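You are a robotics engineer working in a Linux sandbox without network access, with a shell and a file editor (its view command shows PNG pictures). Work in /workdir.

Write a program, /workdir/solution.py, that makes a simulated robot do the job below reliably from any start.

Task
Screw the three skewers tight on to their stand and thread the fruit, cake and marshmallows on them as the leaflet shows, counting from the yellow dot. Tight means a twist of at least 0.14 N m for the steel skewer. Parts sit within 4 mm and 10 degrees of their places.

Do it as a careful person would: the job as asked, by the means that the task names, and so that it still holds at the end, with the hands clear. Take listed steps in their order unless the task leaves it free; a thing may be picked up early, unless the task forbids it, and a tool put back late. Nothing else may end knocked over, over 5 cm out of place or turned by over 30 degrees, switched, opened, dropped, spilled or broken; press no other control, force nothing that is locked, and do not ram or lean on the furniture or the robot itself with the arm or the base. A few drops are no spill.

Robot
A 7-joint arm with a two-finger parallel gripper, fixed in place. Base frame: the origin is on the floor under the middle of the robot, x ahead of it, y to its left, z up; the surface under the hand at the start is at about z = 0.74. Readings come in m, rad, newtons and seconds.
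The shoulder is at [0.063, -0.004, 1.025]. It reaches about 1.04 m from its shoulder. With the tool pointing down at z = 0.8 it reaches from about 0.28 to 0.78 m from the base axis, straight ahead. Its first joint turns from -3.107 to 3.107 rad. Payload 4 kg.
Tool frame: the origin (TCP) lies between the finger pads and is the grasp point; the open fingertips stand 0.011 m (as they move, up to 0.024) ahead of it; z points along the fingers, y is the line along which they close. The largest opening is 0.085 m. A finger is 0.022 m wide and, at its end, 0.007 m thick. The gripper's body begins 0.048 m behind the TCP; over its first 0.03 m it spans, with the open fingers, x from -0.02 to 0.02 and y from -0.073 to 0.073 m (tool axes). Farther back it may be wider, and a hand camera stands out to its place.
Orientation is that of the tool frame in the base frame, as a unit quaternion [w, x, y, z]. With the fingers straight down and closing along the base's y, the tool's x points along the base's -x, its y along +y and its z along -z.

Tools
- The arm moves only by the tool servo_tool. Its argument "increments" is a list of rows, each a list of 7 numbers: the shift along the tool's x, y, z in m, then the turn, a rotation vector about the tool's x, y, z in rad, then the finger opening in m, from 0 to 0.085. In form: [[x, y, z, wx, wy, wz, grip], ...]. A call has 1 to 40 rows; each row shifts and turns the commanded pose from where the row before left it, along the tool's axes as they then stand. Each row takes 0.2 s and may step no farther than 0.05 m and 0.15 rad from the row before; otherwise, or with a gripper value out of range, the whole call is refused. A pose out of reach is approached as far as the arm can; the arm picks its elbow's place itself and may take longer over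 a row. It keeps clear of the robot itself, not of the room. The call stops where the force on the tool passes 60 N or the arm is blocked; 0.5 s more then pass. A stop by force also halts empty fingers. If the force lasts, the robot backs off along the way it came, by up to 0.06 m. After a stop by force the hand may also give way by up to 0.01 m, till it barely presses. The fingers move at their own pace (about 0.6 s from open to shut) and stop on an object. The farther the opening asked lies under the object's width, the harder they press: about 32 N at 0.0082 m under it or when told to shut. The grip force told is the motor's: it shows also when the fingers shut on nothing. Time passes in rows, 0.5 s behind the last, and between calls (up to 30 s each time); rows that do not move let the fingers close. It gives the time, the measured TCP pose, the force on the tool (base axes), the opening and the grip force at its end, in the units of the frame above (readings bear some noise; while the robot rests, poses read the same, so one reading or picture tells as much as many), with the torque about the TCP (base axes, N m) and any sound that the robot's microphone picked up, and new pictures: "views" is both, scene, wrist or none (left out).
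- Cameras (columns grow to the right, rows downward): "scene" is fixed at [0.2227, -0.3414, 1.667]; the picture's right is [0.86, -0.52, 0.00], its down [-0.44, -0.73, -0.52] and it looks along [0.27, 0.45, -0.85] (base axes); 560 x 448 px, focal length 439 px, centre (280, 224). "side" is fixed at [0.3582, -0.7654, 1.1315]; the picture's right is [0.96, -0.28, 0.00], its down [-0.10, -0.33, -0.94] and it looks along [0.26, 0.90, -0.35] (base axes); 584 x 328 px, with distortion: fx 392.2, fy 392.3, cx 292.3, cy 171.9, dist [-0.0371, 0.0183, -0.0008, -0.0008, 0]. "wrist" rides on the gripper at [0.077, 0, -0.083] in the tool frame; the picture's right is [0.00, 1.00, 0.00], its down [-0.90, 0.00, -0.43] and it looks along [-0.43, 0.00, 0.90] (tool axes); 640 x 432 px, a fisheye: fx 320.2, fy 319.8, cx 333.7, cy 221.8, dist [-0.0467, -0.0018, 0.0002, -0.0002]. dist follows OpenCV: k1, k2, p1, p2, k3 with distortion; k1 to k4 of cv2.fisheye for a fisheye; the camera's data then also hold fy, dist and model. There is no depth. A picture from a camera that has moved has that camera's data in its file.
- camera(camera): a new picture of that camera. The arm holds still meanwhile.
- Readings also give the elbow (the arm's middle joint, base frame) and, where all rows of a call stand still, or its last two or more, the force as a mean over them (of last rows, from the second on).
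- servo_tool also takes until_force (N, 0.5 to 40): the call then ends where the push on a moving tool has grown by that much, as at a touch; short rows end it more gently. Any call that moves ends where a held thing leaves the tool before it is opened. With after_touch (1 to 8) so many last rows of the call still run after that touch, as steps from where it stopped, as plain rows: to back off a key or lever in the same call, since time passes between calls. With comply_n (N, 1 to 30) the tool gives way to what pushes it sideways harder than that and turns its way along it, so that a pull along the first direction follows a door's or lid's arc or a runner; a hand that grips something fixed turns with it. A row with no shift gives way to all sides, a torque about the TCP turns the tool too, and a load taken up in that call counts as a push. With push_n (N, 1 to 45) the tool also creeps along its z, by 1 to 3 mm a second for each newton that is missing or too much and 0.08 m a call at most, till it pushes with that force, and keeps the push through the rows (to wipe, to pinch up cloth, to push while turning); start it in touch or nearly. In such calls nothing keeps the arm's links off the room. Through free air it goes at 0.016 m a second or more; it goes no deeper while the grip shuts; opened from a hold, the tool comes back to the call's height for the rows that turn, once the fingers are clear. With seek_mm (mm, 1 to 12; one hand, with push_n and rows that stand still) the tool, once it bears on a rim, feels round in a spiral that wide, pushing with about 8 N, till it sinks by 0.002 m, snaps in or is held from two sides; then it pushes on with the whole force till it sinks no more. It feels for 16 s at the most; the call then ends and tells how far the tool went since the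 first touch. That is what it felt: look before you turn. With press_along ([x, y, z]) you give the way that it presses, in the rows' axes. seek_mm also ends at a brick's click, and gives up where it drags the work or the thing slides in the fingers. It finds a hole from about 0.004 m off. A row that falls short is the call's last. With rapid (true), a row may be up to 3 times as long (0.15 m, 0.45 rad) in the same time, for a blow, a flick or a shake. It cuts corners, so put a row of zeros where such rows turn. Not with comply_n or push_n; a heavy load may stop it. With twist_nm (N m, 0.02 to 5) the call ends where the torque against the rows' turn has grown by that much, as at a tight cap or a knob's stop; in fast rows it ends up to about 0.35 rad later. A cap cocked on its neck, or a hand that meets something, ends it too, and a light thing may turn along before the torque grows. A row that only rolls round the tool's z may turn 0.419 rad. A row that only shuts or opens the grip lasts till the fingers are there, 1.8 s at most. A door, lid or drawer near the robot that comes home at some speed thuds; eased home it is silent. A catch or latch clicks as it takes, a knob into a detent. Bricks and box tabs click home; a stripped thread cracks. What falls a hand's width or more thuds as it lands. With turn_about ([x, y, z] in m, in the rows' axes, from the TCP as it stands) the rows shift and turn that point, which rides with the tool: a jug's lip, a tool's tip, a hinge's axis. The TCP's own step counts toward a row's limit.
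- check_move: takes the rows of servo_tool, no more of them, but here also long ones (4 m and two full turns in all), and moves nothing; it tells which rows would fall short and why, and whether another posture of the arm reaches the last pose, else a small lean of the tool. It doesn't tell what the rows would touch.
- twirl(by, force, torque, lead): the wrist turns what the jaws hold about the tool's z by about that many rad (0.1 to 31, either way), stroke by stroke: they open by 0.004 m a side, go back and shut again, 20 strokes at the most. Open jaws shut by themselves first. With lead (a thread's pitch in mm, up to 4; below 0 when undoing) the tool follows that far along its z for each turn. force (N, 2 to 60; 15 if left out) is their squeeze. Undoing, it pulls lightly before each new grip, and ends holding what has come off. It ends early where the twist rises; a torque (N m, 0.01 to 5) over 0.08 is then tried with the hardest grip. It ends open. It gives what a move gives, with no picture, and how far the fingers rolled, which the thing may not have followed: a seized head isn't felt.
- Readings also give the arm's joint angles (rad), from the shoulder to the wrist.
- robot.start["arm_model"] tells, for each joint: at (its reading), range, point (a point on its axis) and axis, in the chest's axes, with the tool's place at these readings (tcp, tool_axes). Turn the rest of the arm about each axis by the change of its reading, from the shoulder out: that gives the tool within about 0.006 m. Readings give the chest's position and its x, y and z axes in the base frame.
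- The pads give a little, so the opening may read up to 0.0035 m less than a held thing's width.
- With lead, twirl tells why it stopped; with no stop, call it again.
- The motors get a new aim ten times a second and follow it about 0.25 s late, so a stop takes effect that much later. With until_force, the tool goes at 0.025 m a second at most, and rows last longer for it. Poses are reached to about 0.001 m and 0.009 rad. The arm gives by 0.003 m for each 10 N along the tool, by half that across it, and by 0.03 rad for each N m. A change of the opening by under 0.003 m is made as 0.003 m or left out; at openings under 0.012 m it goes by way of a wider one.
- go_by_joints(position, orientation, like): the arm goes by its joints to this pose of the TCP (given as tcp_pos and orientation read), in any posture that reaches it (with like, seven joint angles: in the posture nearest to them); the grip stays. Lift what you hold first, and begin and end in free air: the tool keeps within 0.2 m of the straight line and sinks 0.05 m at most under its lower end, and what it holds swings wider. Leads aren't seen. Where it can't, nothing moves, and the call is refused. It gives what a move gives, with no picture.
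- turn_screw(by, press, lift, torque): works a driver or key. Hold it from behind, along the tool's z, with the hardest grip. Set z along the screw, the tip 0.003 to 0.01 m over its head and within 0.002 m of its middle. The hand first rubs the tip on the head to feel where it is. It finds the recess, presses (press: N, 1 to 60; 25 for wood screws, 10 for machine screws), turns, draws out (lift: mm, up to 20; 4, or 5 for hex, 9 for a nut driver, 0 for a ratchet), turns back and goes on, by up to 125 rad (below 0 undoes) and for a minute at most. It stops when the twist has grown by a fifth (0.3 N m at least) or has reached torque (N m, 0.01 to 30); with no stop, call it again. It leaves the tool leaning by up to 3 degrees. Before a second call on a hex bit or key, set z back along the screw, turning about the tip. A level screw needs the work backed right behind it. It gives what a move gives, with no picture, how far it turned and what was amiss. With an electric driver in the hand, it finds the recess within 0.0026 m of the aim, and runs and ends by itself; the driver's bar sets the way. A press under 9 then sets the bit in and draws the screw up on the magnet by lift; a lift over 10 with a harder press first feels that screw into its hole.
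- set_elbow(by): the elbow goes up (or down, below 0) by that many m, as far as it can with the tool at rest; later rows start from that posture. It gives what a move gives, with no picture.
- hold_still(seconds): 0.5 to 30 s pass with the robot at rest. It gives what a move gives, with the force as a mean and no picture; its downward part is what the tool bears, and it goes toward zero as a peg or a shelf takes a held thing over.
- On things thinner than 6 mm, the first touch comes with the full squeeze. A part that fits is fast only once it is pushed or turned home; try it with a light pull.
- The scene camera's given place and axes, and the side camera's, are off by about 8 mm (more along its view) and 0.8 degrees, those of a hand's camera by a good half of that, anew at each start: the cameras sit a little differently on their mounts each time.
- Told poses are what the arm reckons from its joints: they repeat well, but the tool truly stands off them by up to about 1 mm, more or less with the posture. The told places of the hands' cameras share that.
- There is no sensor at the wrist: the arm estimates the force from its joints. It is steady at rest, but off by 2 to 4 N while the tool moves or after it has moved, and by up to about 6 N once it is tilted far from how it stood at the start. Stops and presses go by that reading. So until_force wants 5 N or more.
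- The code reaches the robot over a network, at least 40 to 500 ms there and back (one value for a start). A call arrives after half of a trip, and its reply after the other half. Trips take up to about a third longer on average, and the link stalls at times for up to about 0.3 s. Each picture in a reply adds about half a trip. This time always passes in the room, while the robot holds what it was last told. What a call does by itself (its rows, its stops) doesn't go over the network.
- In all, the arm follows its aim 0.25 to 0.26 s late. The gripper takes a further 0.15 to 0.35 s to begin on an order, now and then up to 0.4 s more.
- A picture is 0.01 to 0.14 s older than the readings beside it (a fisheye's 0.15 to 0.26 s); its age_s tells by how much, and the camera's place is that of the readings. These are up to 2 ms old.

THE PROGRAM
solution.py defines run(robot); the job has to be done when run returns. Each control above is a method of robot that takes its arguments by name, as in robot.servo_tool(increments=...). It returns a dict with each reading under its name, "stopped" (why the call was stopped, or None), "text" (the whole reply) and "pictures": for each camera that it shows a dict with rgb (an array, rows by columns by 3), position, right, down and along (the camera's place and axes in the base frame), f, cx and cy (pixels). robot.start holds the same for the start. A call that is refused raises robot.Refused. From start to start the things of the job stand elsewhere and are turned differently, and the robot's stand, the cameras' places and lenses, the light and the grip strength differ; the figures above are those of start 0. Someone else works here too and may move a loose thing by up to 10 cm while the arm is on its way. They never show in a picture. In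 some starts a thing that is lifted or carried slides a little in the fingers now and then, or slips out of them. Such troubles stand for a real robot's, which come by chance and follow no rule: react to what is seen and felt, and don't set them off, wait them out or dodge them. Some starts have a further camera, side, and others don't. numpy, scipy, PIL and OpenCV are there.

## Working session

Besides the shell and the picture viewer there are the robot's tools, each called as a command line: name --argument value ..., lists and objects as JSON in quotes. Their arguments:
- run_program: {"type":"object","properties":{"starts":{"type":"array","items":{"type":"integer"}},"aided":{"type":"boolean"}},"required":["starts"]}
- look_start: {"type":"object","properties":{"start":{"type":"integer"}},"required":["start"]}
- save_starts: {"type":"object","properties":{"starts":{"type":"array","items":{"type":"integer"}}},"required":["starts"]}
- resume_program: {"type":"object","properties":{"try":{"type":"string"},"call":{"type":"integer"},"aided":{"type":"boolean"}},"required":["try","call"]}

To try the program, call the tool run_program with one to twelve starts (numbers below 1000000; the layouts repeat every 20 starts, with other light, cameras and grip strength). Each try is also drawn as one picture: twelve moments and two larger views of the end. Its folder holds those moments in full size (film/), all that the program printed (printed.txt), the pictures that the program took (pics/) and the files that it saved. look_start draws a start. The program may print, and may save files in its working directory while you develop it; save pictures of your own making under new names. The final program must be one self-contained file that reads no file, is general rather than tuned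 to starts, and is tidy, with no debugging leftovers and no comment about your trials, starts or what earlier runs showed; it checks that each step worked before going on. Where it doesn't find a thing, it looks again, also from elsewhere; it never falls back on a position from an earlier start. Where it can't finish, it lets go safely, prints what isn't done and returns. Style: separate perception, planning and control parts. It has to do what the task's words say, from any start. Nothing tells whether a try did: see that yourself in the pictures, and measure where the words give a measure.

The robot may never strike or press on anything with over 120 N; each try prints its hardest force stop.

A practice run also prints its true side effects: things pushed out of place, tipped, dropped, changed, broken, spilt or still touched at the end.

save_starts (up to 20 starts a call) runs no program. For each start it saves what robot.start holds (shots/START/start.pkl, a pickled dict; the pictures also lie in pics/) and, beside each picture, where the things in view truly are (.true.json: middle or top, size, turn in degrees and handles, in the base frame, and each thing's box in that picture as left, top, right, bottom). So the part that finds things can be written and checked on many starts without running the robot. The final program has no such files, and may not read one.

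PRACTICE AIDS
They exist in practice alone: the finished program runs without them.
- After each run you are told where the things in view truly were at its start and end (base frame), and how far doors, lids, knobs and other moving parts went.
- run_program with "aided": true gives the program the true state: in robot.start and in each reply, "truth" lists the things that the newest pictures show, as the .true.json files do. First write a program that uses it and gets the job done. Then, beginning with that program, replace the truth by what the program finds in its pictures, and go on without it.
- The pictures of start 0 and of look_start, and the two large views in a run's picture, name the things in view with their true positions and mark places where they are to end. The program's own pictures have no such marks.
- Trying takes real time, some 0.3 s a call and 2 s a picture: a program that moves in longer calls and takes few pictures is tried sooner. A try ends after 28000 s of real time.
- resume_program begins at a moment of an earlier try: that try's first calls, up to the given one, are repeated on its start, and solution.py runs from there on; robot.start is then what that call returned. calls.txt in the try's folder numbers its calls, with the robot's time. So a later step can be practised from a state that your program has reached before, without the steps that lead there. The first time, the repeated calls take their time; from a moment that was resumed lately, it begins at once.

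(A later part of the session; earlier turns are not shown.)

View /workdir/v/a.png

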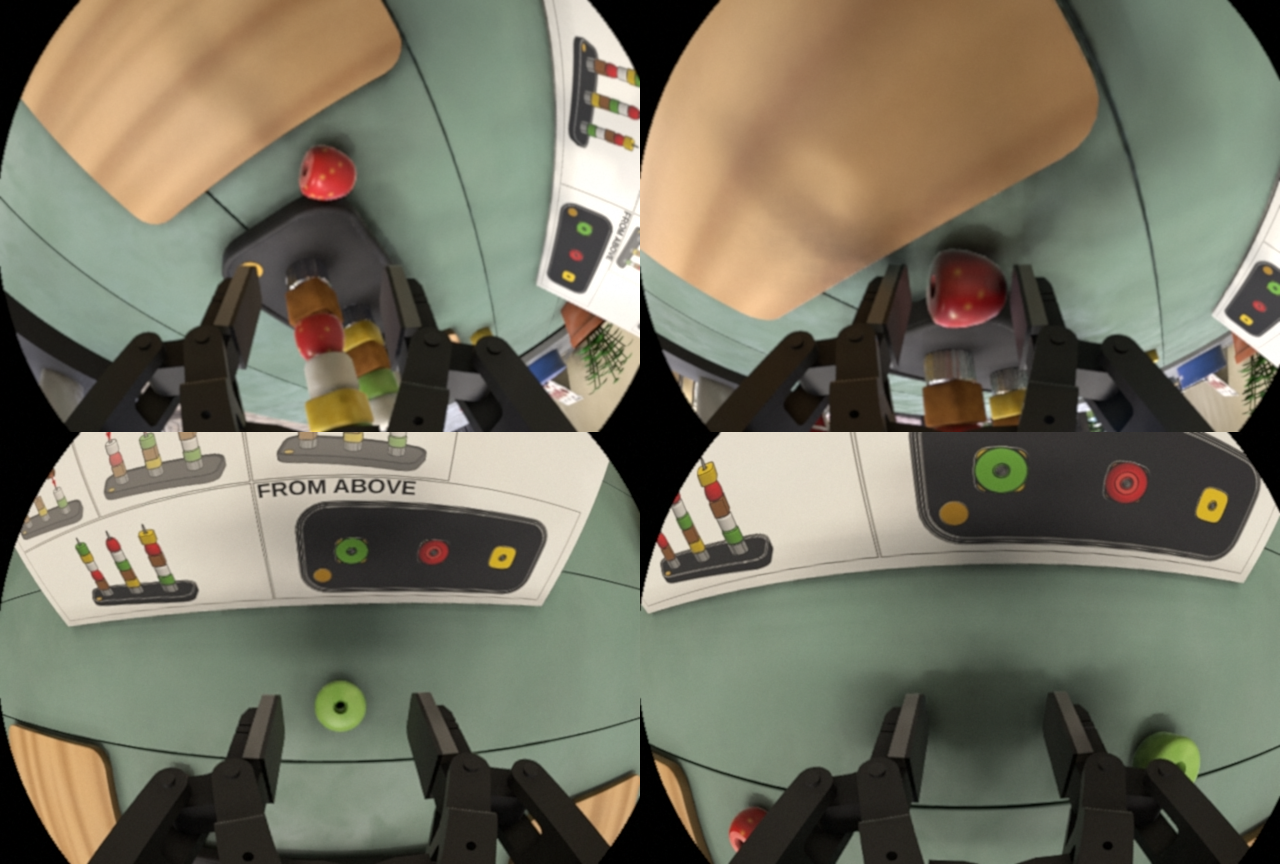

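```bash
cd /workdir && ls && cat dev/mki.sh && wc -l src/*.py && cat dev/inst.py
```

```text
__pycache__
dev
pics
runs
shots
solution.py
src
start0
v
#!/bin/bash
cd /workdir; cat src/[a-e]*.py dev/inst.py > solution.py; echo "$1" >> solution.py; python3 -m py_compile solution.py
   152 src/a_geom.py
   255 src/b1_view.py
   239 src/b2_things.py
   155 src/b3_food.py
   225 src/b4_scene.py
   185 src/c_plan1.py
   361 src/c_plan2.py
   194 src/d_ctrl.py
   424 src/e_job.py
  2190 total


# ---- dev instrumentation (not part of the final program) ----
import pickle as _pk, sys as _sys, time as _tm, traceback as _tb
_LOG, _TXT, _J = [], [], {}
def _say(*a): _TXT.append('%7.1f ' % _J.get('t', 0) + ' '.join(str(x) for x in a))
def _flush():
    open('dev.txt', 'w').write('\n'.join(_TXT) + '\n'); _pk.dump(_LOG, open('log.pkl', 'wb'))
def _pp(P): return None if P is None else (P.p.copy(), P.R.copy())
def _stack():
    f, out = _sys._getframe(2), []
    while f:
        if isinstance(f.f_locals.get('self'), Job): out.append(f.f_code.co_name)
        f = f.f_back
    return [n for n in out if n not in ('run', 'attempt', 'look', '<listcomp>', '_attempt')]
def _state():
    j = _J['job']; st = j.stand
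    return dict(stand=st and (_pp(st.pose), st.bare.copy(), [[f.name for f in s] for s in st.stacks]), held=j.held and (j.held.kind.name, _pp(j.held.pose), j.held.score),
                errand=j.errand and (j.errand[0].name, j.errand[1]), mount=_pp(j.eye.mount), tint=j.eye.tint,
                things=j.scene and [(t.kind.name, _pp(t.pose)) for t in j.scene.things], boards=j.scene and [(_pp(b.pose), b.half) for b in j.scene.boards])
class _Robot:
    def __init__(s, r): s.r, s.start, s.Refused, s.n = r, r.start, r.Refused, 0
    def __getattr__(s, name):
        def f(**k):
            try: r = getattr(s.r, name)(**k)
            except s.Refused as e:
                _say('  REFUSED', name, str(e)[:150], 'from', _J['job'].arm.joints.round(2).tolist(), _J['job'].arm.pose.p.round(3).tolist(), {a: np.round(b, 3).tolist() for a, b in k.items() if a in ('like', 'position', 'orientation')}); raise
            s.n += 1; _J.setdefault('sq', []).append(r.get('gripper_force', 0)); _J['since'] = 0 if name == 'camera' else _J.get('since', 0) + 1; _J['t'] = r.get('t', _J.get('t', 0)); _J['last'] = r
            if name == 'hold_still' and _sys._getframe(3).f_code.co_name == 'pinch': _J.setdefault('cl', []).append('%.2f:%.1f/%.1f' % (_J['job'].arm.opening * 1000, _J['sq'][-2], _J['sq'][-1]))
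            if name == 'camera':
                j = _J['job']; P = {a: b for a, b in r['pictures']['wrist'].items() if a != 'rgb'}
                _LOG.append(dict(n=s.n, t=_J['t'], pic=P, p=j.arm.pose.p, R=j.arm.pose.R, w=j.arm.width, truth=r.get('truth'), by=_stack(), **_state()))
                _J['truth'] = r.get('truth'); _say('  pic', s.n, '<'.join(_stack()))
            else:
                extra = [l for l in r['text'].split('\n') if l.split(':')[0] not in ('t', 'tcp_pos', 'orientation', 'force', 'mean force', 'wrist_torque', 'grip_width', 'gripper_force', 'joint angles', 'elbow', 'chest position', 'chest axes') and not l.startswith('joints allow')]
                if extra: _say('  call', s.n, name, '<'.join(_stack()[:2]), r['tcp_pos'], r['force'], ' | '.join(x[:110] for x in extra))
            if s.n > _J.get('max', 1e9): raise SystemExit
            return r
        return f
def _wrap(cls, name, after):
    old = getattr(cls, name)
    def new(*a, **k):
        t0 = _tm.process_time(); r = old(*a, **k); after(r, _tm.process_time() - t0, *a); return r
    setattr(cls, name, new)
def _mm(v): return (np.asarray(v) * 1000).round(1).tolist()
def _dg(v): return np.degrees(v).round(1).tolist()
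def _desc(pl):
    if pl is None: return 'NONE'
    R = pl.poses[-1].R
    return 'az%.0f lean%.0f roll%.0f cost %.1f op%.0f at %s' % (np.degrees(np.arctan2(*ahead(R)[1::-1])), np.degrees(np.arccos(-R[2, 2])), np.degrees(np.arcsin(R[2, 1])), pl.cost, pl.opening * 1000, pl.poses[-1].p.round(3).tolist())
_KN = {'cake': 'cake', 'core': 'strawberry', 'mars': 'marshmallow', 'pine': 'pineapple', 'melo': 'melon', 'stee': 'skewer'}
def _true(kind, pose):
    c = pose.apply(0.081 * UP) if kind is SKEWER else pose.p
    T = [t for t in _J.get('truth') or [] if _KN.get(t['name'][:4]) == kind.name and np.linalg.norm(t['centre'] - c) < 0.03]
    return [('err', _mm(c - t['centre']), 'yaw', t['yaw'], 'tilt', t['tilt']) for t in T]
def _top(): return not any(f.name in ('onward_cost', 'put_down', 'work_out') for f in _tb.extract_stack() if f.name != 'put_down' or 'planner' not in (f.line or 'planner'))
_old_fih = find_in_hand
def find_in_hand(held, view):
    t0 = _tm.process_time(); r = _old_fih(held, view)
    _say('    hand', held.kind.name, 'NONE' if r is None else ('d', _mm(r.pose.p - held.pose.p), _dg(held.pose.R @ turn_between(held.pose.R, r.pose.R)), round(float(r.score), 2), _true(r.kind, view.tool @ r.pose), 'tilt %.0f' % np.degrees(np.arccos((view.tool @ r.pose).axis[2]))), 'f', _J['job'].arm.squeeze, '%.1fs' % (_tm.process_time() - t0))
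    return r
_old_fit = fit_pose
def fit_pose(model, pose, *a, **k):
    r = _old_fit(model, pose, *a, **k)
    if isinstance(model, Stand): _say('    stand d', _mm((r[0].p - pose.p)[:2]), _dg(turn_between(pose.R, r[0].R)[2]), round(float(r[1]), 2))
    return r
_old_cal = calibrate
def calibrate(stand, views):
    r = _old_cal(stand, views); _say('    calibrate', _mm(r[0].p), _dg(turn_between(np.eye(3), r[0].R)), round(float(r[1]), 2), 'stand', stand.pose.p.round(4).tolist(), _dg(np.arctan2(stand.pose.R[1, 0], stand.pose.R[0, 0]))); return r
_wrap(Scene, '__init__', lambda r, dt, s, st, v, w: _say('    scene', {k.name[:4]: (len(s.loose(k)), n) for k, n in w.items() if len(s.loose(k)) != n}, len(s.boards), 'boards %.1fs' % dt))
_wrap(Scene, 'missing', lambda r, dt, *a: r and _say('    missing', [(t.kind.name, t.pose.p.round(3).tolist()) for t in r]))
_wrap(Scene, 'refine', lambda r, dt, s, t, v: _say('    refine', t.kind.name, r, t.pose.p.round(3).tolist(), 'tilt %.0f' % np.degrees(np.arccos(t.pose.axis[2])), _true(t.kind, t.pose), '%.1fs' % dt))
_wrap(Stand, 'shows_on_top', lambda r, dt, s, k, n, v: _say('    next', k.name, r))
def _tyaw(s, n, l):
    c = s.place_of(n, l, s.stacks[n][l]).p; sy = np.degrees(np.arctan2(s.pose.R[1, 0], s.pose.R[0, 0]))
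    return [round((t['yaw'] - sy + 45) % 90 - 45, 1) for t in _J.get('truth') or [] if np.linalg.norm(t['centre'] - c) < 0.008 and t['name'][:4] in ('cake', 'pine')]
_wrap(Stand, 'turn_of', lambda r, dt, s, n, l, v: _say('    turn', n, l, len(s.stacks[n]), r if r is None else _dg(r), 'true', [float(x) for x in _tyaw(s, n, l)]))
for _n in ('grasp', 'delivery', 'put_down', 'at_knob', 'at_piece'):
    _wrap(Planner, _n, lambda r, dt, *a, _n=_n: isinstance(_sys._getframe(2).f_locals.get('self'), Job) and _say('    plan', _n, _desc(r), '%.1fs' % dt))
_wrap(Arm, 'pinch', lambda r, dt, s, c, *a: _say('    pinch', round(c * 1000, 1), ' '.join(_J.pop('cl', []))))
_wrap(Arm, 'feel_toward', lambda r, dt, s, *a: r > 0.001 and _say('    feel left', round(r * 1000, 1), s.pose.p.round(4).tolist()))
def _yaws(): return [t['yaw'] for t in _J['last'].get('truth') or [] if t['name'][:5] == 'steel' and t['tilt'] < 5]
_wrap(Arm, 'wrench', lambda r, dt, s, *a: _say('    wrench', round(r, 3)))
_old_attempt = Job.attempt
def _attempt(self, name, step):
    _say('STEP', name)
    try: return _old_attempt(self, name, step)
    finally: _flush()
Job.attempt = _attempt
_old_print = print
def print(*a): _say('PRINT', *a); _old_print(('%.0f ' % _J.get('t', 0) + ' '.join(map(str, a)))[:150])
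def run(robot):
    _J['job'] = j = Job(_Robot(robot))
    try: j.run()
    except SystemExit: pass
    except Exception: _say(_tb.format_exc()); _old_print(_tb.format_exc()[-700:])
    finally: _flush()
```

```bash
cd /workdir && cat src/e_job.py
```

```text
# ======================================================================================
# The job
# ======================================================================================

# The leaflet's three skewers, counted from the yellow dot; each from the bottom up.
RECIPE = [[FOODS[name] for name in skewer.split()] for skewer in (
    "cake strawberry marshmallow pineapple melon",
    "pineapple cake melon marshmallow strawberry",
    "melon marshmallow cake strawberry pineapple")]


class Job:
    """Takes the leaflet's steps in order. After a setback it looks at everything anew and tries again."""

    TRIES = 8
    THREAD = 21.0       # rad that take a skewer down its stud
    TIGHT = 0.2         # N m that its knob has to take, with a margin for the measure
    ASKEW = 0.09        # rad by which a square piece may be left turned; half as much again if it resists

    def __init__(self, robot):
        self.arm = Arm(robot)
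        self.eye, self.planner = Eye(self.arm), Planner(self.arm.router)
        self.stand = self.scene = None
        self.setbacks = 0       # in the present step
        self.held = None        # the thing in the hand, posed in the tool's frame
        self.errand = None      # the kind and stud of a thing that was picked up and is not yet seen in place

    def steps(self):
        """Each step's name, what does it, and whether the later ones rest on it."""
        yield "find the stand and the parts", self.get_bearings, True
        for number in range(len(RECIPE)):
            yield f"set skewer {number + 1} on its stud", partial(self.set_skewer, number), True
            yield f"screw skewer {number + 1} down", partial(self.screw_down, number), True
            yield f"tighten skewer {number + 1}", partial(self.tighten, number), True
        squarings = [(f"square the pieces on skewer {number + 1}", partial(self.square_up, number), False)
                     for number in range(len(RECIPE))]
        for layer, foods in enumerate(zip(*RECIPE)):
            for number, food in enumerate(foods):
                yield f"thread the {food.name} on skewer {number + 1}", partial(self.thread, number, layer), True
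                if food.square:
                    yield squarings[number]
        yield from squarings    # later pieces may have turned those under them
        yield "take the hand away", self.rise, True

    def run(self):
        done = {name: False for name, *_ in self.steps()}
        for name, step, needed in self.steps():
            done[name] = self.attempt(name, step)
            if needed and not done[name]:
                break
        if all(done.values()):
            print("All three skewers are screwed on and threaded.")
        else:
            print("Not done:", "; ".join(name for name in done if not done[name]))

    def attempt(self, name, step):
        for self.setbacks in range(self.TRIES):
            self.planner.vary(0.3 * max(self.setbacks - 1, 0))
            try:
                if self.setbacks:
                    self.take_stock()
                step()
                return True
            except Setback as setback:
                print(f"{name}: {setback}")
        self.let_go()
        return False

    def let_go(self):
        try:
            if self.held:
                self.rise()
                self.put_down(None)
            self.rise()
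        except Setback as setback:
            print(f"letting go: {setback}")

    # ---- moving and looking ----

    def load(self):
        """Balls that fill the held thing, in the tool's frame."""
        return moved(self.held.pose, self.held.kind.shape()) if self.held else np.zeros((0, 4))

    def go(self, plan, solids=None):
        """Brings the hand to a plan's first pose."""
        if plan is None:
            raise Setback("no pose for the hand is both clear and within reach")
        if self.arm.is_near(plan.poses[0], 0.015, 0.2):
            self.arm.slide(plan.poses[0])
        else:
            self.arm.travel(plan.poses[0], plan.posture, solids or self.scene.solids(), self.load())

    def rise(self):
        """Lifts the hand straight up until it, and what it holds, is well over the skewers' tips."""
        pose = self.arm.pose
        shape = moved(pose, np.vstack([hand_balls(self.arm.width), self.load()]))
        self.arm.try_slide(pose.shifted(max(TABLE + 0.22 - (shape[:, 2] - shape[:, 3]).min(), 0) * UP))

    def look(self, plan=None, solids=None):
        """A view, from a plan's first pose or from where the hand is, less what the held thing hides."""
        if plan:
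            self.go(plan, solids)
        view = self.eye.look()
        view.hide(moved(view.tool, self.load()))
        return view

    def overview(self):
        """Views of the whole table, from a height that is safe wherever things now lie."""
        skewers = self.stand and not self.stand.bare.all()
        solids = [slab(TABLE + (0.18 if skewers else 0.04)), self.scene.clutter if self.scene else BACKDROP]
        return [self.look(plan, solids) for plan in self.planner.overviews(self.arm.pose.p[1])]

    def wanted(self):
        """How many things of each kind are not yet on the stand."""
        placed = [kind for kind, _ in self.stand.load()]
        return {kind: len(RECIPE) - placed.count(kind) for kind in (SKEWER, *FOODS.values())}

    def get_bearings(self):
        """Finds the stand, learns the camera's colours and mount from it, and finds the parts."""
        self.eye = Eye(self.arm)
        views = self.overview()
        self.eye.tint = table_tint(views, TABLE)
        for view in views:
            view.sort_colours(self.eye.tint)
        stand = Stand.find(views, TABLE)
        if stand is None:
            raise Setback("the stand is not in sight")
        close = [self.look(plan, [slab(TABLE + 0.04), BACKDROP]) for plan in self.planner.close_ups(stand)]
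        self.eye.mount, agreement = calibrate(stand, views + close)
        if agreement < 0.55:
            raise Setback("the views of the stand do not agree")
        for view in views:
            view.settle(self.eye.mount)
        self.stand = stand
        self.scene = Scene(stand, views, self.wanted())
        if len(self.scene.things) < sum(self.wanted().values()) and self.setbacks < 2:
            raise Setback("not all parts are in sight")

    def take_stock(self):
        """Finds out anew where everything is, also the thing that was on its way."""
        self.rise()
        if self.stand is None:
            return
        in_hand = self.held and self.find_held(self.eye.look())
        self.held = in_hand or self.held
        views = self.overview()
        if not self.stand.follow(views):
            raise Setback("the stand is not in sight")
        if self.errand and not in_hand and self.has_arrived():
            self.held = None
        for view in views:
            for kind, pose in self.stand.load():
                view.hide(moved(pose, kind.shape()))
        self.scene = Scene(self.stand, views, self.wanted())
        if self.held and not in_hand and len(self.scene.loose(self.held.kind)) == self.wanted()[self.held.kind]:
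            self.held = None
        if self.held and (not in_hand or self.held.kind is SKEWER or self.setbacks > 1):
            self.put_down(None)

    # ---- picking up and putting down ----

    def find_held(self, view):
        """The held thing as it now sits in the hand; None if it is gone. Steel is felt, food is seen."""
        if self.held.kind is SKEWER:
            return self.held if self.arm.holds_steel() else None
        return find_in_hand(self.held, view)

    def see_held(self):
        """Makes sure of the held thing; gives the view that was taken, less what that thing hides."""
        view = self.eye.look()
        seen = self.find_held(view)
        if seen is None:
            raise Setback(f"the {self.held.kind.name} is not in the hand")
        self.held = seen
        view.hide(moved(view.tool, self.load()))
        return view

    def hover(self, kind, number):
        """Brings the hand over a thing of a kind; gives a grip that a look from there bears out."""
        if not self.scene.loose(kind):
            raise Setback(f"no {kind.name} is in sight")
        plan = self.planner.grasp(self.scene, self.scene.loose(kind), number, self.arm.joints)
        self.arm.set_opening(self.planner.PEEK)
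        for _ in range(4):
            self.go(plan)
            view = self.look()
            if self.scene.missing(view) or not self.scene.refine(plan.thing, view):
                raise Setback("things are no longer where they were seen")
            plan = self.planner.grasp(self.scene, [plan.thing], number, self.arm.joints, inertia=2.0)
            if plan and self.arm.is_near(plan.poses[0], 0.015, 0.2):
                return plan
        raise Setback(f"the {kind.name} looks different each time")

    def pick(self, kind, number):
        arm, plan = self.arm, self.hover(kind, number)
        over, at = plan.poses
        arm.set_opening(plan.opening)
        arm.reach(over)
        if arm.feel_toward(at) > 0.003:
            raise Setback(f"the fingers met something on their way to the {kind.name}")
        hold = arm.pose.inverse() @ at @ plan.hold
        if kind is not SKEWER:
            seen = find_in_hand(Thing(kind, hold), self.eye.look())
            if seen is None or np.linalg.norm(np.cross(seen.pose.p - hold.p, unit(hold.p - CAMERA_PLACE))) > 0.005:
                raise Setback(f"the {kind.name} is not between the fingers")
        self.scene.things.remove(plan.thing)
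        hold.p[1] = plan.hold.p[1]
        self.held, self.errand = Thing(kind, Pose(hold.p, plan.hold.R)), (kind, number)
        if kind is SKEWER:
            arm.set_opening(0.0)
        else:
            arm.pinch(plan.width)
        arm.slide(over, 0.01)
        self.see_held()

    def put_down(self, number):
        """Lays the held thing in a clearing, so that it can be taken from there for a stud."""
        plan = self.planner.put_down(self.scene, self.held, self.arm.width, number)
        self.go(plan)
        self.arm.feel_toward(plan.poses[1])
        self.arm.set_opening(plan.opening)
        self.held = self.errand = None
        self.scene.things.append(plan.thing)
        self.arm.slide(plan.poses[0])

    def fetch(self, kind, number):
        """Picks a thing up, with a stop in a clearing if need be; gives the plan that delivers it."""
        for _ in range(4):
            if not self.held:
                self.pick(kind, number)
            plan = self.planner.delivery(self.scene, self.held, self.arm.width, number)
            if plan and plan.cost < self.planner.REGRIP_COST:
                return plan
            self.put_down(number)
        raise Setback(f"no grip on the {kind.name} lets the hand set it in place")

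    # ---- at the stand ----

    def confirm_stand(self, view):
        if not self.stand.confirm([view]):
            raise Setback("the stand is no longer where it was seen")

    def line_up(self, plan, number):
        """Brings the held thing right over its stud, and aims anew for as long as looks call for it."""
        confirmed = False
        for _ in range(5):
            self.go(plan)
            confirmed |= self.stand.confirm([self.see_held()])
            if not confirmed:       # the hand may hide it
                self.confirm_stand(self.look(self.planner.inspection(self.stand, number)))
                confirmed = True
            plan = self.planner.delivery(self.scene, self.held, self.arm.width, number, self.arm.joints)
            if plan and self.arm.is_near(plan.poses[0], 0.015, 0.2):
                self.arm.reach(plan.poses[1])
                aimed = self.held.pose
                self.see_held()
                if np.linalg.norm((self.arm.pose.R @ (self.held.pose.p - aimed.p))[:2]) < 0.0012:
                    return plan
        raise Setback(f"the {self.held.kind.name} does not sit still in the hand")

    def release(self, plan):
        """Opens the hand, draws it back the way it came, and looks whether the thing has stayed."""
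        self.arm.set_opening(plan.opening)
        self.held = None
        self.arm.slide(plan.poses[1])
        self.arm.slide(plan.poses[0])
        if not self.has_arrived():
            raise Setback(f"the {self.errand[0].name} is not in its place")

    def has_arrived(self):
        """Finds out whether the thing that was on its way is in its place, and counts it if it is."""
        kind, number = self.errand
        if kind is SKEWER:
            arrived = self.feel_rod(number)
        else:
            arrived = self.stand.shows_on_top(kind, number, self.look(self.planner.inspection(self.stand, number)))
        if arrived:
            self.stand.add(kind, number)
            self.errand = None
        return arrived

    def straddle_rod(self, number):
        """Brings the open fingers down round the top of a standing skewer; gives the pose above it."""
        arm, plan = self.arm, self.planner.over_rod(self.stand, number)
        self.go(plan, self.scene.solids() + SKEWER.solids(self.stand.seat(number, 0.004)))
        arm.set_opening(plan.opening)
        self.confirm_stand(self.look())
        over, at = self.planner.over_rod(self.stand, number).poses
        arm.slide(over)
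        if arm.feel_toward(at) > 0.003:
            raise Setback("the fingers met the skewer's tip")
        arm.reach(at)
        return over

    def feel_rod(self, number):
        """Tells whether the fingers find a rod where the skewer should stand."""
        over, opening = self.straddle_rod(number), self.arm.opening
        self.arm.set_opening(0.0)
        found = self.arm.holds_steel()
        self.arm.set_opening(opening)
        self.arm.slide(over)
        return found

    def set_skewer(self, number):
        if self.stand.bare[number]:
            plan = self.line_up(self.fetch(SKEWER, number), number)
            self.feel_for_stud(plan)
            self.release(plan)

    def feel_for_stud(self, plan):
        """Touches down on the stud at several places, and stays where the knob sinks over it."""
        arm, (over, seated) = self.arm, plan.poses[1:]
        spots, depths = self.planner.touch_pattern(seated), []

        def touch(spot):
            arm.slide(Pose(np.array([*spot.p[:2], arm.pose.p[2]]), spot.R))
            arm.feel_toward(spot.shifted(-0.008 * UP), 5.0)
            return arm.pose.p[2]

        for spot in spots:
            depths.append(touch(spot))
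            if depths[-1] < max(depths) - 0.0045:
                return
            arm.slide(arm.pose.shifted((max(depths) + 0.003 - depths[-1]) * UP))
            if np.ptp(depths) > 0.0045 and touch(spots[np.argmin(depths)]) < max(depths) - 0.0045:
                return
        raise Setback("the knob does not sink over the stud")

    def screw_down(self, number):
        """Spins the skewer down its thread by the top of its rod."""
        over, opening = self.straddle_rod(number), self.arm.opening
        try:
            self.arm.twirl(self.THREAD)
        finally:
            self.arm.set_opening(opening)
        self.arm.slide(Pose(over.p, self.arm.pose.R))

    def take_hold(self, plan_from):
        """Brings the open fingers round something on the stand, after a look from just before it."""
        arm = self.arm
        arm.set_opening(self.planner.PEEK)
        self.go(plan_from(None))
        self.confirm_stand(self.look())
        plan = plan_from(arm.joints)
        self.go(plan)
        arm.set_opening(plan.opening)
        if arm.feel_toward(plan.poses[1]) > 0.003:
            raise Setback("the fingers met something on their way")
        return plan

    def tighten(self, number):
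        """Turns the knob, stroke by stroke, till it has twice taken more than the twist asked."""
        firm = 0
        for stroke in range(40):
            if stroke % 5 == 0:
                plan = self.take_hold(partial(self.planner.at_knob, self.scene, number))
            self.arm.reach(plan.poses[1])
            firm += self.arm.wrench(self.stand.seat(number).p, self.planner.STROKE) > self.TIGHT
            if firm == 2 or stroke % 5 == 4:
                self.arm.slide(plan.poses[0])
            if firm == 2:
                return
        raise Setback("the skewer does not get tight")

    def thread(self, number, layer):
        if len(self.stand.stacks[number]) == layer:
            plan = self.line_up(self.fetch(RECIPE[number][layer], number), number)
            self.lower(*plan.poses[1:])
            self.release(plan)

    def lower(self, over, down):
        """Brings the held piece down the rod, with looks past the tip and short of the stack.

        If it leaves the hand on the way, the hand stays clear of where it will have slid to.
        """
        def slid(seen):
            return np.linalg.norm(seen.pose.p - self.held.pose.p) > 0.006

        self.arm.feel_toward(over.shifted(-0.018 * UP))
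        seen = self.find_held(self.eye.look())
        if seen and slid(seen):
            self.held = seen
            raise Setback("the skewer's tip missed the hole")
        if seen and self.arm.pose.p[2] > down.p[2] + 0.04:
            self.arm.feel_toward(down.shifted(0.03 * UP))
            seen = self.find_held(self.eye.look())
        if seen and not slid(seen) and self.arm.feel_toward(down) > 0.005:
            raise Setback("the piece sticks on the skewer")

    def square_up(self, number):
        """Turns a skewer's square pieces, the lowest first, till all their sides are in line with the stand's."""
        for turns in range(10):
            allowed = self.ASKEW * min(1 + (turns + 2 * self.setbacks) / 12, 1.5)
            layer, askew = next((seen for seen in self.turns_of(number) if abs(seen[1]) > allowed), (None, 0.0))
            if layer is None:
                return
            self.turn_piece(number, layer, np.clip(askew, -0.25, 0.25))
        raise Setback("a piece stays askew")

    def turns_of(self, number):
        """Looks at a skewer's square pieces one by one; gives the layer of each and how far it is turned."""
        for layer, food in enumerate(self.stand.stacks[number]):
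            if food.square:
                self.go(self.planner.side_view(self.scene, number, layer))
                askew = self.stand.turn_of(number, layer, self.look())
                if askew is None:
                    raise Setback(f"the {food.name} is not seen in its place")
                yield layer, askew

    def turn_piece(self, number, layer, askew):
        arm, covered = self.arm, layer + 1 < len(self.stand.stacks[number])
        plan = self.take_hold(partial(self.planner.at_piece, self.scene, number, layer, askew))
        try:
            arm.reach(plan.poses[1])
            arm.pinch(plan.width, 0.004 * covered)
            arm.twist(self.stand.seat(number).p, -askew)
        finally:
            arm.set_opening(plan.opening)
        arm.slide(plan.poses[1])
        arm.slide(plan.poses[0])


def run(robot):
    Job(robot).run()
```

```bash
cd /workdir && dev/mki.sh "" && wc -l solution.py && cat src/c_plan2.py
```

```text
2288 solution.py
PAD_HALF = 0.011
CAMERA_PLACE = np.array([0.077, 0.0, -0.083])


@dataclass
class Grips:
    """A family of tool poses that grip a kind of thing, in the thing's own frame."""
    p: np.ndarray
    R: np.ndarray
    leans: np.ndarray       # from the thing's axis; not a number where the grip only serves to move it
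    contacts: np.ndarray    # points that the pads may bear on, the best one first
    width: float
    cost: float = 0.0


def spins_of(kind, step=np.pi / 12):
    return np.arange(0, 2 * np.pi, np.pi / 2 if kind.square else step)


def round_the_axis(kind):
    """Tool axes that close across a thing's axis, and how far each leans from that axis."""
    degrees = np.arange(-170, 190, 10) if kind.has_top else np.arange(-80, 100, 10)
    spins, leans = (grid.ravel() for grid in np.meshgrid(spins_of(kind, np.pi / 24), np.radians(degrees)))
    return tool_axes(spins, leans), leans


def skewer_grips():
    """Grips across a skewer's rod or knob; only those on the rod next to the knob can set it on a stud."""
    R, leans = round_the_axis(SKEWER)
    for station in (0.039, 0.010, 0.060, 0.085, 0.110):
        width = 2 * (SKEWER.ROD_RADIUS if station > SKEWER.KNOB_HEIGHT else SKEWER.KNOB_RADIUS)
        usable = (station == 0.039) & (leans > 1.0) & (leans < 1.6)
        yield Grips(station * UP - (fingertip(width) - 0.0055) * R[..., 2], R, np.where(usable, leans, np.nan),
                    station * UP[None], width, 25 * abs(station - 0.03) - 0.2)


def food_grips(food):
    """Grips on a piece's sides, with the pads above its foot, and grips on its two ends."""
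    R, leans = round_the_axis(food)
    middle, tip = np.mean(food.belly) * UP, fingertip(food.width)
    p = middle - (tip - PAD_HALF) * R[..., 2]
    usable = (leans >= 0) & (leans < 1.6)
    corner = (p + R @ (-PAD_HALF, 0, tip))[:, 2]
    p[:, 2] += usable * np.maximum(0.003 - food.height / 2 - corner, 0)
    aside = np.array([-0.004, 0.004]) * food.square
    contacts = np.vstack([middle, balls(0, aside, aside, np.linspace(min(food.belly), max(food.belly), 7))[1:-1, :3]])
    contacts[1:, 2] = middle[2] + 0.7 * (contacts[1:, 2] - middle[2])
    yield Grips(p, R, np.where(usable, leans, np.nan), contacts, food.width)

    ends = np.array([[[0, 0, 1], [side, 0, 0], [0, side, 0]] for side in (1.0, -1.0)])
    R = (about(2, np.arange(0, 2 * np.pi, np.pi / 12))[:, None] @ ends).reshape(-1, 3, 3)
    contacts = np.vstack([np.zeros(3), lathe([(0.004, 0.0)], count=8)])
    yield Grips(-(fingertip(food.height) - PAD_HALF) * R[..., 2], R, np.full(len(R), np.nan),
                contacts, food.height, 0.5)


@cache
def grips_of(kind):
    return list(skewer_grips() if kind is SKEWER else food_grips(kind))


def squared_up(kind, pose, hint):
    """The same place for a round thing, with its x toward the hint."""
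    return pose if kind.square else Pose(pose.p, frame_along(pose.axis, hint))


def either_way_up(kind, pose):
    pose = squared_up(kind, pose, UP if abs(pose.axis[2]) < 0.98 else (1.0, 0.0, 0.0))
    return [pose] if kind.has_top else [pose, Pose(pose.p, pose.R @ about(1, np.pi))]


def crowding(room, least, wanted):
    """The cost of a gap: nothing from the wanted one on, and endless under the least."""
    return np.where(room < least, np.inf, 2 * np.maximum((wanted - room) / (wanted - least), 0) ** 2)


def ahead(R):
    """The level direction in which a hand faces."""
    return unit((R[..., 0] + R[..., 2]) * (1, 1, 0))


def cheapest(bounds, work_out):
    """The cheapest plan of several, given a bound under each one's cost; None if none will do."""
    best = None
    for index in np.argsort(bounds):
        if bounds[index] >= (best.cost if best else np.inf):
            break
        plan = work_out(index)
        if plan and plan.cost < (best.cost if best else np.inf):
            best = plan
    return best


@dataclass
class Plan:
    """The arm goes by its joints to the first pose, in the posture, and straight on to the others."""
    poses: list
    posture: np.ndarray
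    cost: float
    opening: float = 0.0
    width: float = 0.0      # of what comes between the pads
    thing: Thing = None     # what is gripped or put down
    hold: Pose = None       # its pose in the tool's frame


class Planner:
    """Chooses where the hand goes to look, to grip, to put down, to thread and to tighten."""

    HOVER, PEEK = 0.08, 0.05    # height and opening at which the hand looks at what it is about to grip
    REGRIP_COST = 5.0
    STROKE = 0.6                # rad of one tightening stroke

    def __init__(self, router):
        self.router, self.kinematics = router, router.kinematics
        self.random = np.random.default_rng(0)
        self.vary(0.0)

    def vary(self, amount):
        """Takes a chance liking for some orientations, so that a plan that failed is not made again."""
        self.whim = amount * self.random.normal(size=(3, 3))

    def bounds(self, p, R):
        strain, q = self.kinematics.ease(p, R)
        return strain + np.abs((R[..., 0, :, :] * self.whim).sum((-2, -1))), q

    def viewpoint(self, camera, azimuth, lean):
        """A pose that brings the camera to a place, or as near it as the arm's reach allows."""
        R = tool_axes(azimuth, lean)
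        outward = unit(np.multiply(camera, (1, 1, 0)))
        shifts = np.arange(-0.2, 0.1, 0.02)
        p = camera - R @ CAMERA_PLACE + shifts[:, None] * outward
        strain, q = self.kinematics.ease(p[:, None], R[None, None])
        best = np.argmin(strain + 40 * np.abs(shifts))
        return Plan([Pose(p[best], R)], q[best, 0], strain[best])

    def overviews(self, side):
        """Viewpoints in two rows over the table, from the given side on; never twice the same."""
        near = [(0.46, y, 0.28) for y in (0.48, 0.16, -0.16, -0.48)]
        far = [(0.68, -0.44, 0.44), (0.72, -0.15, 0.40), (0.72, 0.15, 0.40), (0.68, 0.44, 0.44)]
        for x, y, lean in np.array(near + far) * (1, np.copysign(1, side), 1):
            stray = self.random.uniform(-1, 1, 3) * (0.015, 0.03, 0.15) * (1 + self.whim.any())
            yield self.viewpoint((x + stray[0], y + stray[1], TABLE + 0.37), 0.6 * np.arctan2(y, x) + stray[2], lean)

    def close_ups(self, stand):
        """Viewpoints round the stand, with the hand turned widely, from which to learn the camera's mount."""
        return [self.viewpoint(stand.pose.p + offset, azimuth, lean) for offset, azimuth, lean in (
            ((0.01, 0.10, 0.24), -1.2, 0.44), ((-0.06, 0.06, 0.22), -0.3, 0.7), ((0.06, 0.0, 0.24), 0.0, 0.15),
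            ((-0.09, -0.04, 0.23), 0.2, 0.75), ((0.01, -0.10, 0.24), 1.2, 0.44))]

    def inspection(self, stand, number):
        """A viewpoint that shows a skewer from its tip to its knob."""
        azimuth = np.clip(self.whim[0, 0], -0.6, 0.6)
        return self.viewpoint(stand.seat(number, SKEWER.LENGTH + 0.16).p - 0.075 * heading(azimuth), azimuth, 0.7)

    def side_view(self, scene, number, layer):
        """A viewpoint that shows the sides of a piece in a stack, under those above it."""
        azimuths, leans, backs = np.array(list(itertools.product(
            np.linspace(-1, 1, 21), (0.7, 0.85), (0.12, 0.15)))).T
        R = tool_axes(azimuths, leans)
        p = (scene.stand.seat(number, scene.stand.filled(number, layer) + 0.012).p
             + backs[:, None] * (UP - ahead(R)) - R @ CAMERA_PLACE)
        costs, q = self.bounds(p[:, None], R[:, None])
        costs += 20 * backs + np.abs(azimuths)
        costs += crowding(tool_gap(p, R, hand_balls(self.PEEK), scene.solids(), 0.03), 0.012, 0.03)
        return cheapest(costs, lambda k: Plan([Pose(p[k], R[k])], q[k, 0], costs[k]))

    def passage(self, p, R, q, opening, solids):
        """The cost of the hand's body and the arm's links passing along a path."""
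        steps = np.linspace(0, len(p) - 1, 6 * len(p) - 5)
        places = np.column_stack([np.interp(steps, np.arange(len(p)), p[:, k]) for k in range(3)])
        body = tool_gap(places, R[np.round(steps).astype(int)], body_balls(opening), solids, 0.016)
        return crowding(body.min(), 0.005, 0.016) + crowding(self.router.link_gaps(q, solids).min(), 0.01, 0.03)

    def grasp(self, scene, things, number, joints, inertia=0.15, regrip=True):
        """The best grip on one of the things, for taking it to a stud or else to a clearing."""
        kind = things[0].kind
        onward = cache(partial(self.onward_cost, scene, kind, number))
        options, bounds = [], []
        for thing, grips in itertools.product(things, grips_of(kind)):
            for frame in either_way_up(kind, thing.pose):
                p, R = frame.apply(grips.p), frame.R @ grips.R
                keep = np.flatnonzero((R[:, 2, 2] < -0.25) & (np.abs(R[:, 2, 1]) < 0.55))
                p, R = p[keep], R[keep]
                path = np.stack([p + self.HOVER * unit(UP - R[:, 2, 1:2] * R[..., 1]), p], 1)
                strain, q = self.bounds(path, R[:, None])
                later = [np.inf if np.isnan(lean) else onward(lean) for lean in grips.leans[keep]]
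                bounds += list(strain + grips.cost + 12 * R[:, 2, 1] ** 2
                               + np.minimum(later, self.REGRIP_COST + 1 + R[:, 2, 2] if regrip else np.inf)
                               + inertia * np.abs(q[:, 0] - joints).max(-1))
                options += [(thing, frame, grips, *option) for option in zip(path, R, q)]
        return cheapest(bounds, lambda k: self.fit_fingers(scene, bounds[k], *options[k]))

    def onward_cost(self, scene, kind, number, lean):
        """The cost of bringing a thing to its stud when it is gripped at this lean."""
        grips = grips_of(kind)[0]
        index = np.flatnonzero(grips.leans == lean)[0]
        plan = self.delivery(scene, Thing(kind, Pose(grips.p[index], grips.R[index]).inverse()), grips.width, number)
        steep = lean - (1.2 if kind is SKEWER else 0.7)
        hides_stand = steep > 0.4
        return plan.cost + 2 * steep ** 2 + 1.5 * hides_stand if plan else np.inf

    def fit_fingers(self, scene, cost, thing, frame, grips, path, R, q):
        """Finds the opening and the height at which a grip's fingers have room."""
        foot = frame.apply(thing.kind.points)[:, 2].min()
        under = [solid for solid in scene.supports() if solid.pose.p[2] + solid.half[2] < foot + 0.003]
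        beside = scene.supports()[len(under):] + scene.obstacles(thing)
        own = thing.solids() if thing.kind is SKEWER else []
        lifts = np.arange(0, 0.011, 0.0005)
        p = path[1] + lifts[:, None] * unit(path[0] - path[1])
        contacts = (frame.apply(grips.contacts) - p[:, None]) @ R
        depth = np.minimum(fingertip(grips.width) - contacts[..., 2], PAD_HALF - np.abs(contacts[..., 0]))
        costs = 2 * crowding(depth.max(1), 0.0015, 0.005) + 250 * np.maximum(0.005 - depth[:, 0], 0) + 30 * lifts
        costs += crowding(tool_gap(p, R, pad_balls(grips.width), under, 0.003), 0.0005, 0.0028)
        if grips.width < SKEWER.KNOB_RADIUS:
            costs += crowding(tool_gap(p, R, pad_balls(grips.width), own[:1], 0.003), 0.0015, 0.0028)
        if np.isinf(costs).all():
            return None
        openings = grips.width + np.array([0.015, 0.011, 0.008, 0.006])
        costs = costs + [
            crowding(tool_gap(p, R, pad_balls(opening), beside, 0.006), 0.0012, 0.005)
            + crowding(tool_gap(p, R, pad_balls(opening), under, 0.003), 0.0005, 0.0016) + narrow
            for opening, narrow in zip(openings, (0.0, 0.15, 0.5, 1.2))]
        wide, high = np.unravel_index(np.argmin(costs), costs.shape)
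        if np.isinf(costs[wide, high]):
            return None
        path = path + p[high] - path[1]
        cost += costs[wide, high] + self.passage(path, np.array([R, R]), q, openings[wide], under + beside + own)
        cost += crowding(tool_gap(path[0], R, hand_balls(self.PEEK), beside, 0.012), 0.004, 0.012)
        poses = [Pose(place, R) for place in path]
        return Plan(poses, q[0], cost, openings[wide], grips.width, thing, poses[1].inverse() @ frame)

    def delivery(self, scene, held, width, number, joints=None):
        """Poses that bring the held thing before its stud, over it, and down to its place."""
        kind, hold, stand = held.kind, held.pose, scene.stand
        if kind is SKEWER:
            goal, rise, drops = stand.seat(number, 0.004), 0.03, [0.0]
        else:
            goal, drops = stand.place_of(number, None, kind), [0.002, 0.005, 0.009, 0.014]
            rise = SKEWER.LENGTH + 0.008 - stand.filled(number)
        if hold.axis[0] < -0.15 or abs(hold.axis[1]) > 0.3 or kind is SKEWER and width > SKEWER.KNOB_RADIUS:
            return None
        options = list(itertools.product(spins_of(kind), (0.06, 0.03), drops))
        spins, backs, drops = np.array(options).T
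        R = goal.R @ about(2, spins) @ hold.R.T
        p = goal.p - R @ hold.p
        path = np.stack([p + (rise + 0.01) * UP - backs[:, None] * ahead(R), p + rise * UP,
                         p + drops[:, None] * UP], 1)
        bounds, q = self.bounds(path, R[:, None])
        bounds += 80 * drops + 15 * (0.06 - backs) + 0.3 * (1 - ahead(R)[:, 0])
        if joints is not None:
            bounds += 0.3 * np.abs(q[:, 0] - joints).max(-1)
        solids, opening = scene.solids(), width + 0.014
        fingers = np.vstack([pad_balls(width), pad_balls(opening)])

        def work_out(k):
            low = np.linspace(path[k, 1], path[k, 2], 8)
            cost = (bounds[k] + crowding(tool_gap(low, R[k], fingers, solids, 0.004).min(), 0.001, 0.004)
                    + crowding(tool_gap(np.linspace(*path[k, :2], 4), R[k], moved(hold, kind.shape()),
                                        solids, 0.005).min(), 0.003, 0.005))
            if np.isfinite(cost):
                cost += self.passage(path[k], np.array([R[k]] * 3), q[k], opening, solids)
            return Plan([Pose(place, R[k]) for place in path[k]], q[k, 0], cost, opening)

        return cheapest(bounds, work_out)

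    def put_down(self, scene, held, width, number):
        """Poses that lay the held thing in a clearing, if possible so that it can be taken as it must."""
        kind = held.kind
        hold = squared_up(kind, held.pose, (0.0, 0.0, 1.0))
        downs = [heading(spin) * np.cos(kind.slope) + UP * np.sin(kind.slope) for spin in spins_of(kind)]
        downs += [] if kind is SKEWER else [-UP] + [UP] * (not kind.has_top)
        rests = np.array([about(2, azimuth) @ frame_along(-down).T
                          for down in downs for azimuth in np.arange(0, 2 * np.pi, np.pi / 8)])
        rests = rests[((rests @ hold.R.T)[:, 2, 2] < -0.4) & (np.abs((rests @ hold.R.T)[:, 2, 1]) < 0.2)]
        if not len(rests):
            return None
        middle = kind.shape()[:, :3].mean(0)
        places = np.array([(*place, 0.0) for place in scene.clearings()])
        rests, places = np.repeat(rests, len(places), 0), np.tile(places, (len(rests), 1))
        places -= rests @ middle
        places[:, 2] = scene.level - (rests[:, 2] @ kind.points.T).min(1)
        R = rests @ hold.R.T
        p = places - R @ hold.p
        path = np.stack([p + self.HOVER * UP, p + 0.001 * UP], 1)
        bounds, q = self.bounds(path, R[:, None])
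        bounds += 1.5 * (np.abs(rests[:, 2, 2]) < 0.9) + 1 + R[:, 2, 2] + 20 * R[:, 2, 1] ** 2
        opening, solids = width + 0.012, scene.solids()
        low = np.vstack([pad_balls(width), pad_balls(opening), moved(hold, kind.shape())])
        regrips = iter(range(12))

        def work_out(k):
            lift = max(0.0015 - tool_gap(path[k, 1], R[k], pad_balls(width), solids[:1]), 0.0)
            path[k] += lift * UP
            cost = (bounds[k] + 300 * lift + self.passage(path[k], np.array([R[k]] * 2), q[k], opening, solids)
                    + crowding(tool_gap(path[k, 1], R[k], low, solids[1:], 0.025), 0.008, 0.025))
            thing = Thing(kind, Pose(places[k], rests[k]))
            if np.isfinite(cost) and number is not None:
                if next(regrips, None) is None:
                    return None
                regrip = self.grasp(scene, [thing], number, q[k, 0], regrip=False)
                cost += max(regrip.cost - 2.5, 0) if regrip else 10
            return Plan([Pose(place, R[k]) for place in path[k]], q[k, 0], cost, opening, thing=thing)

        return cheapest(bounds, work_out)

    @staticmethod
    def touch_pattern(aim):
        """Poses from which a knob feels for its stud: one well beside the aim, then outward from the aim."""
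        forward = ahead(aim.R)
        grid = [(0.0018 * (i + j % 2 / 2), 0.0016 * j) for i in range(-6, 7) for j in range(-3, 4)]
        offsets = [(0.0, 0.007)] + sorted(grid, key=lambda spot: np.hypot(spot[0], 1.4 * spot[1]))[:45]
        return [aim.shifted((a - 0.001) * forward + b * np.cross(UP, forward)) for a, b in offsets]

    def over_rod(self, stand, number):
        """Poses straight over a standing skewer and down round the top of its rod."""
        foot = stand.seat(number).p
        R = tool_axes(np.arctan2(foot[1], foot[0]), 0.0)
        path = foot + np.outer(SKEWER.LENGTH + np.array([0.045, -0.023]), UP)
        strain, q = self.kinematics.ease(path, R[None])
        return Plan([Pose(place, R) for place in path], q[0], strain, 0.03)

    def at_knob(self, scene, number, joints=None):
        holds = itertools.product(np.radians(np.arange(-90, 130, 10)), (0.96, 1.1), [0.0])
        return self.turning(scene, scene.stand.seat(number), 2 * SKEWER.KNOB_RADIUS, holds, [], -self.STROKE, joints)

    def at_piece(self, scene, number, layer, askew, joints=None):
        """Poses that turn a square piece of a stack into line, with the pads short of wider ones above it."""
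        stand, food = scene.stand, scene.stand.stacks[number][layer]
        azimuths = np.arctan2(stand.pose.R[1, 0], stand.pose.R[0, 0]) + askew + np.pi / 2 * np.arange(4)
        holds = [(azimuth, lean, short) for azimuth, lean, short in itertools.product(
                     azimuths, np.radians(np.arange(20, 70, 2.5)), np.arange(0, 0.025, 0.002))
                 if short < 0.003 + min(2 * PAD_HALF * np.cos(lean), (food.height - 0.007) / np.tan(lean))]
        wider = [solid for level, other in enumerate(stand.stacks[number])
                 if level > layer and other.width > food.width + 0.002
                 for solid in other.solids(stand.place_of(number, level, other))]
        return self.turning(scene, stand.seat(number, stand.filled(number, layer)), food.width,
                            holds, wider, -askew, joints)

    def turning(self, scene, foot, width, holds, spared, angle, joints):
        """Poses before a thing on the stand, round it, and round it once it is turned by an angle.

        Each hold is an azimuth, a lean, and how far the pads' low corners stay short of the thing's axis.
        Closed on the thing, the pads stay clear of the spared solids.
        """
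        azimuths, leans, shorts = np.array(list(holds)).T
        R = tool_axes(azimuths[:, None] + angle * np.array([0, 0, 0.5, 1]), leans[:, None])
        path = foot.p + 0.0035 * UP - R @ (-PAD_HALF, 0, fingertip(width)) - shorts[:, None, None] * ahead(R)
        path[:, 0] -= 0.07 * R[:, 0, :, 2]
        bounds, q = self.bounds(path, R)
        bounds += 2 * np.abs(leans - 0.96) + 100 * shorts + 0.3 * (1 - np.cos(azimuths + angle / 2))
        bounds += crowding(tool_gap(path[:, 1], R[:, 1], pad_balls(width), spared, 0.004), 0.002, 0.004)
        if joints is not None:
            bounds += np.abs(q[:, 0] - joints).max(-1)
        opening, solids = width + 0.015, scene.solids()

        def work_out(k):
            fingers = tool_gap(path[k], R[k], pad_balls(opening), scene.obstacles(), 0.006).min()
            cost = bounds[k] + crowding(fingers, 0.002, 0.006) + self.passage(path[k], R[k], q[k], opening, solids)
            return Plan([Pose(*pose) for pose in zip(path[k], R[k])], q[k, 0], cost, opening, width)

        return cheapest(bounds, work_out)
```

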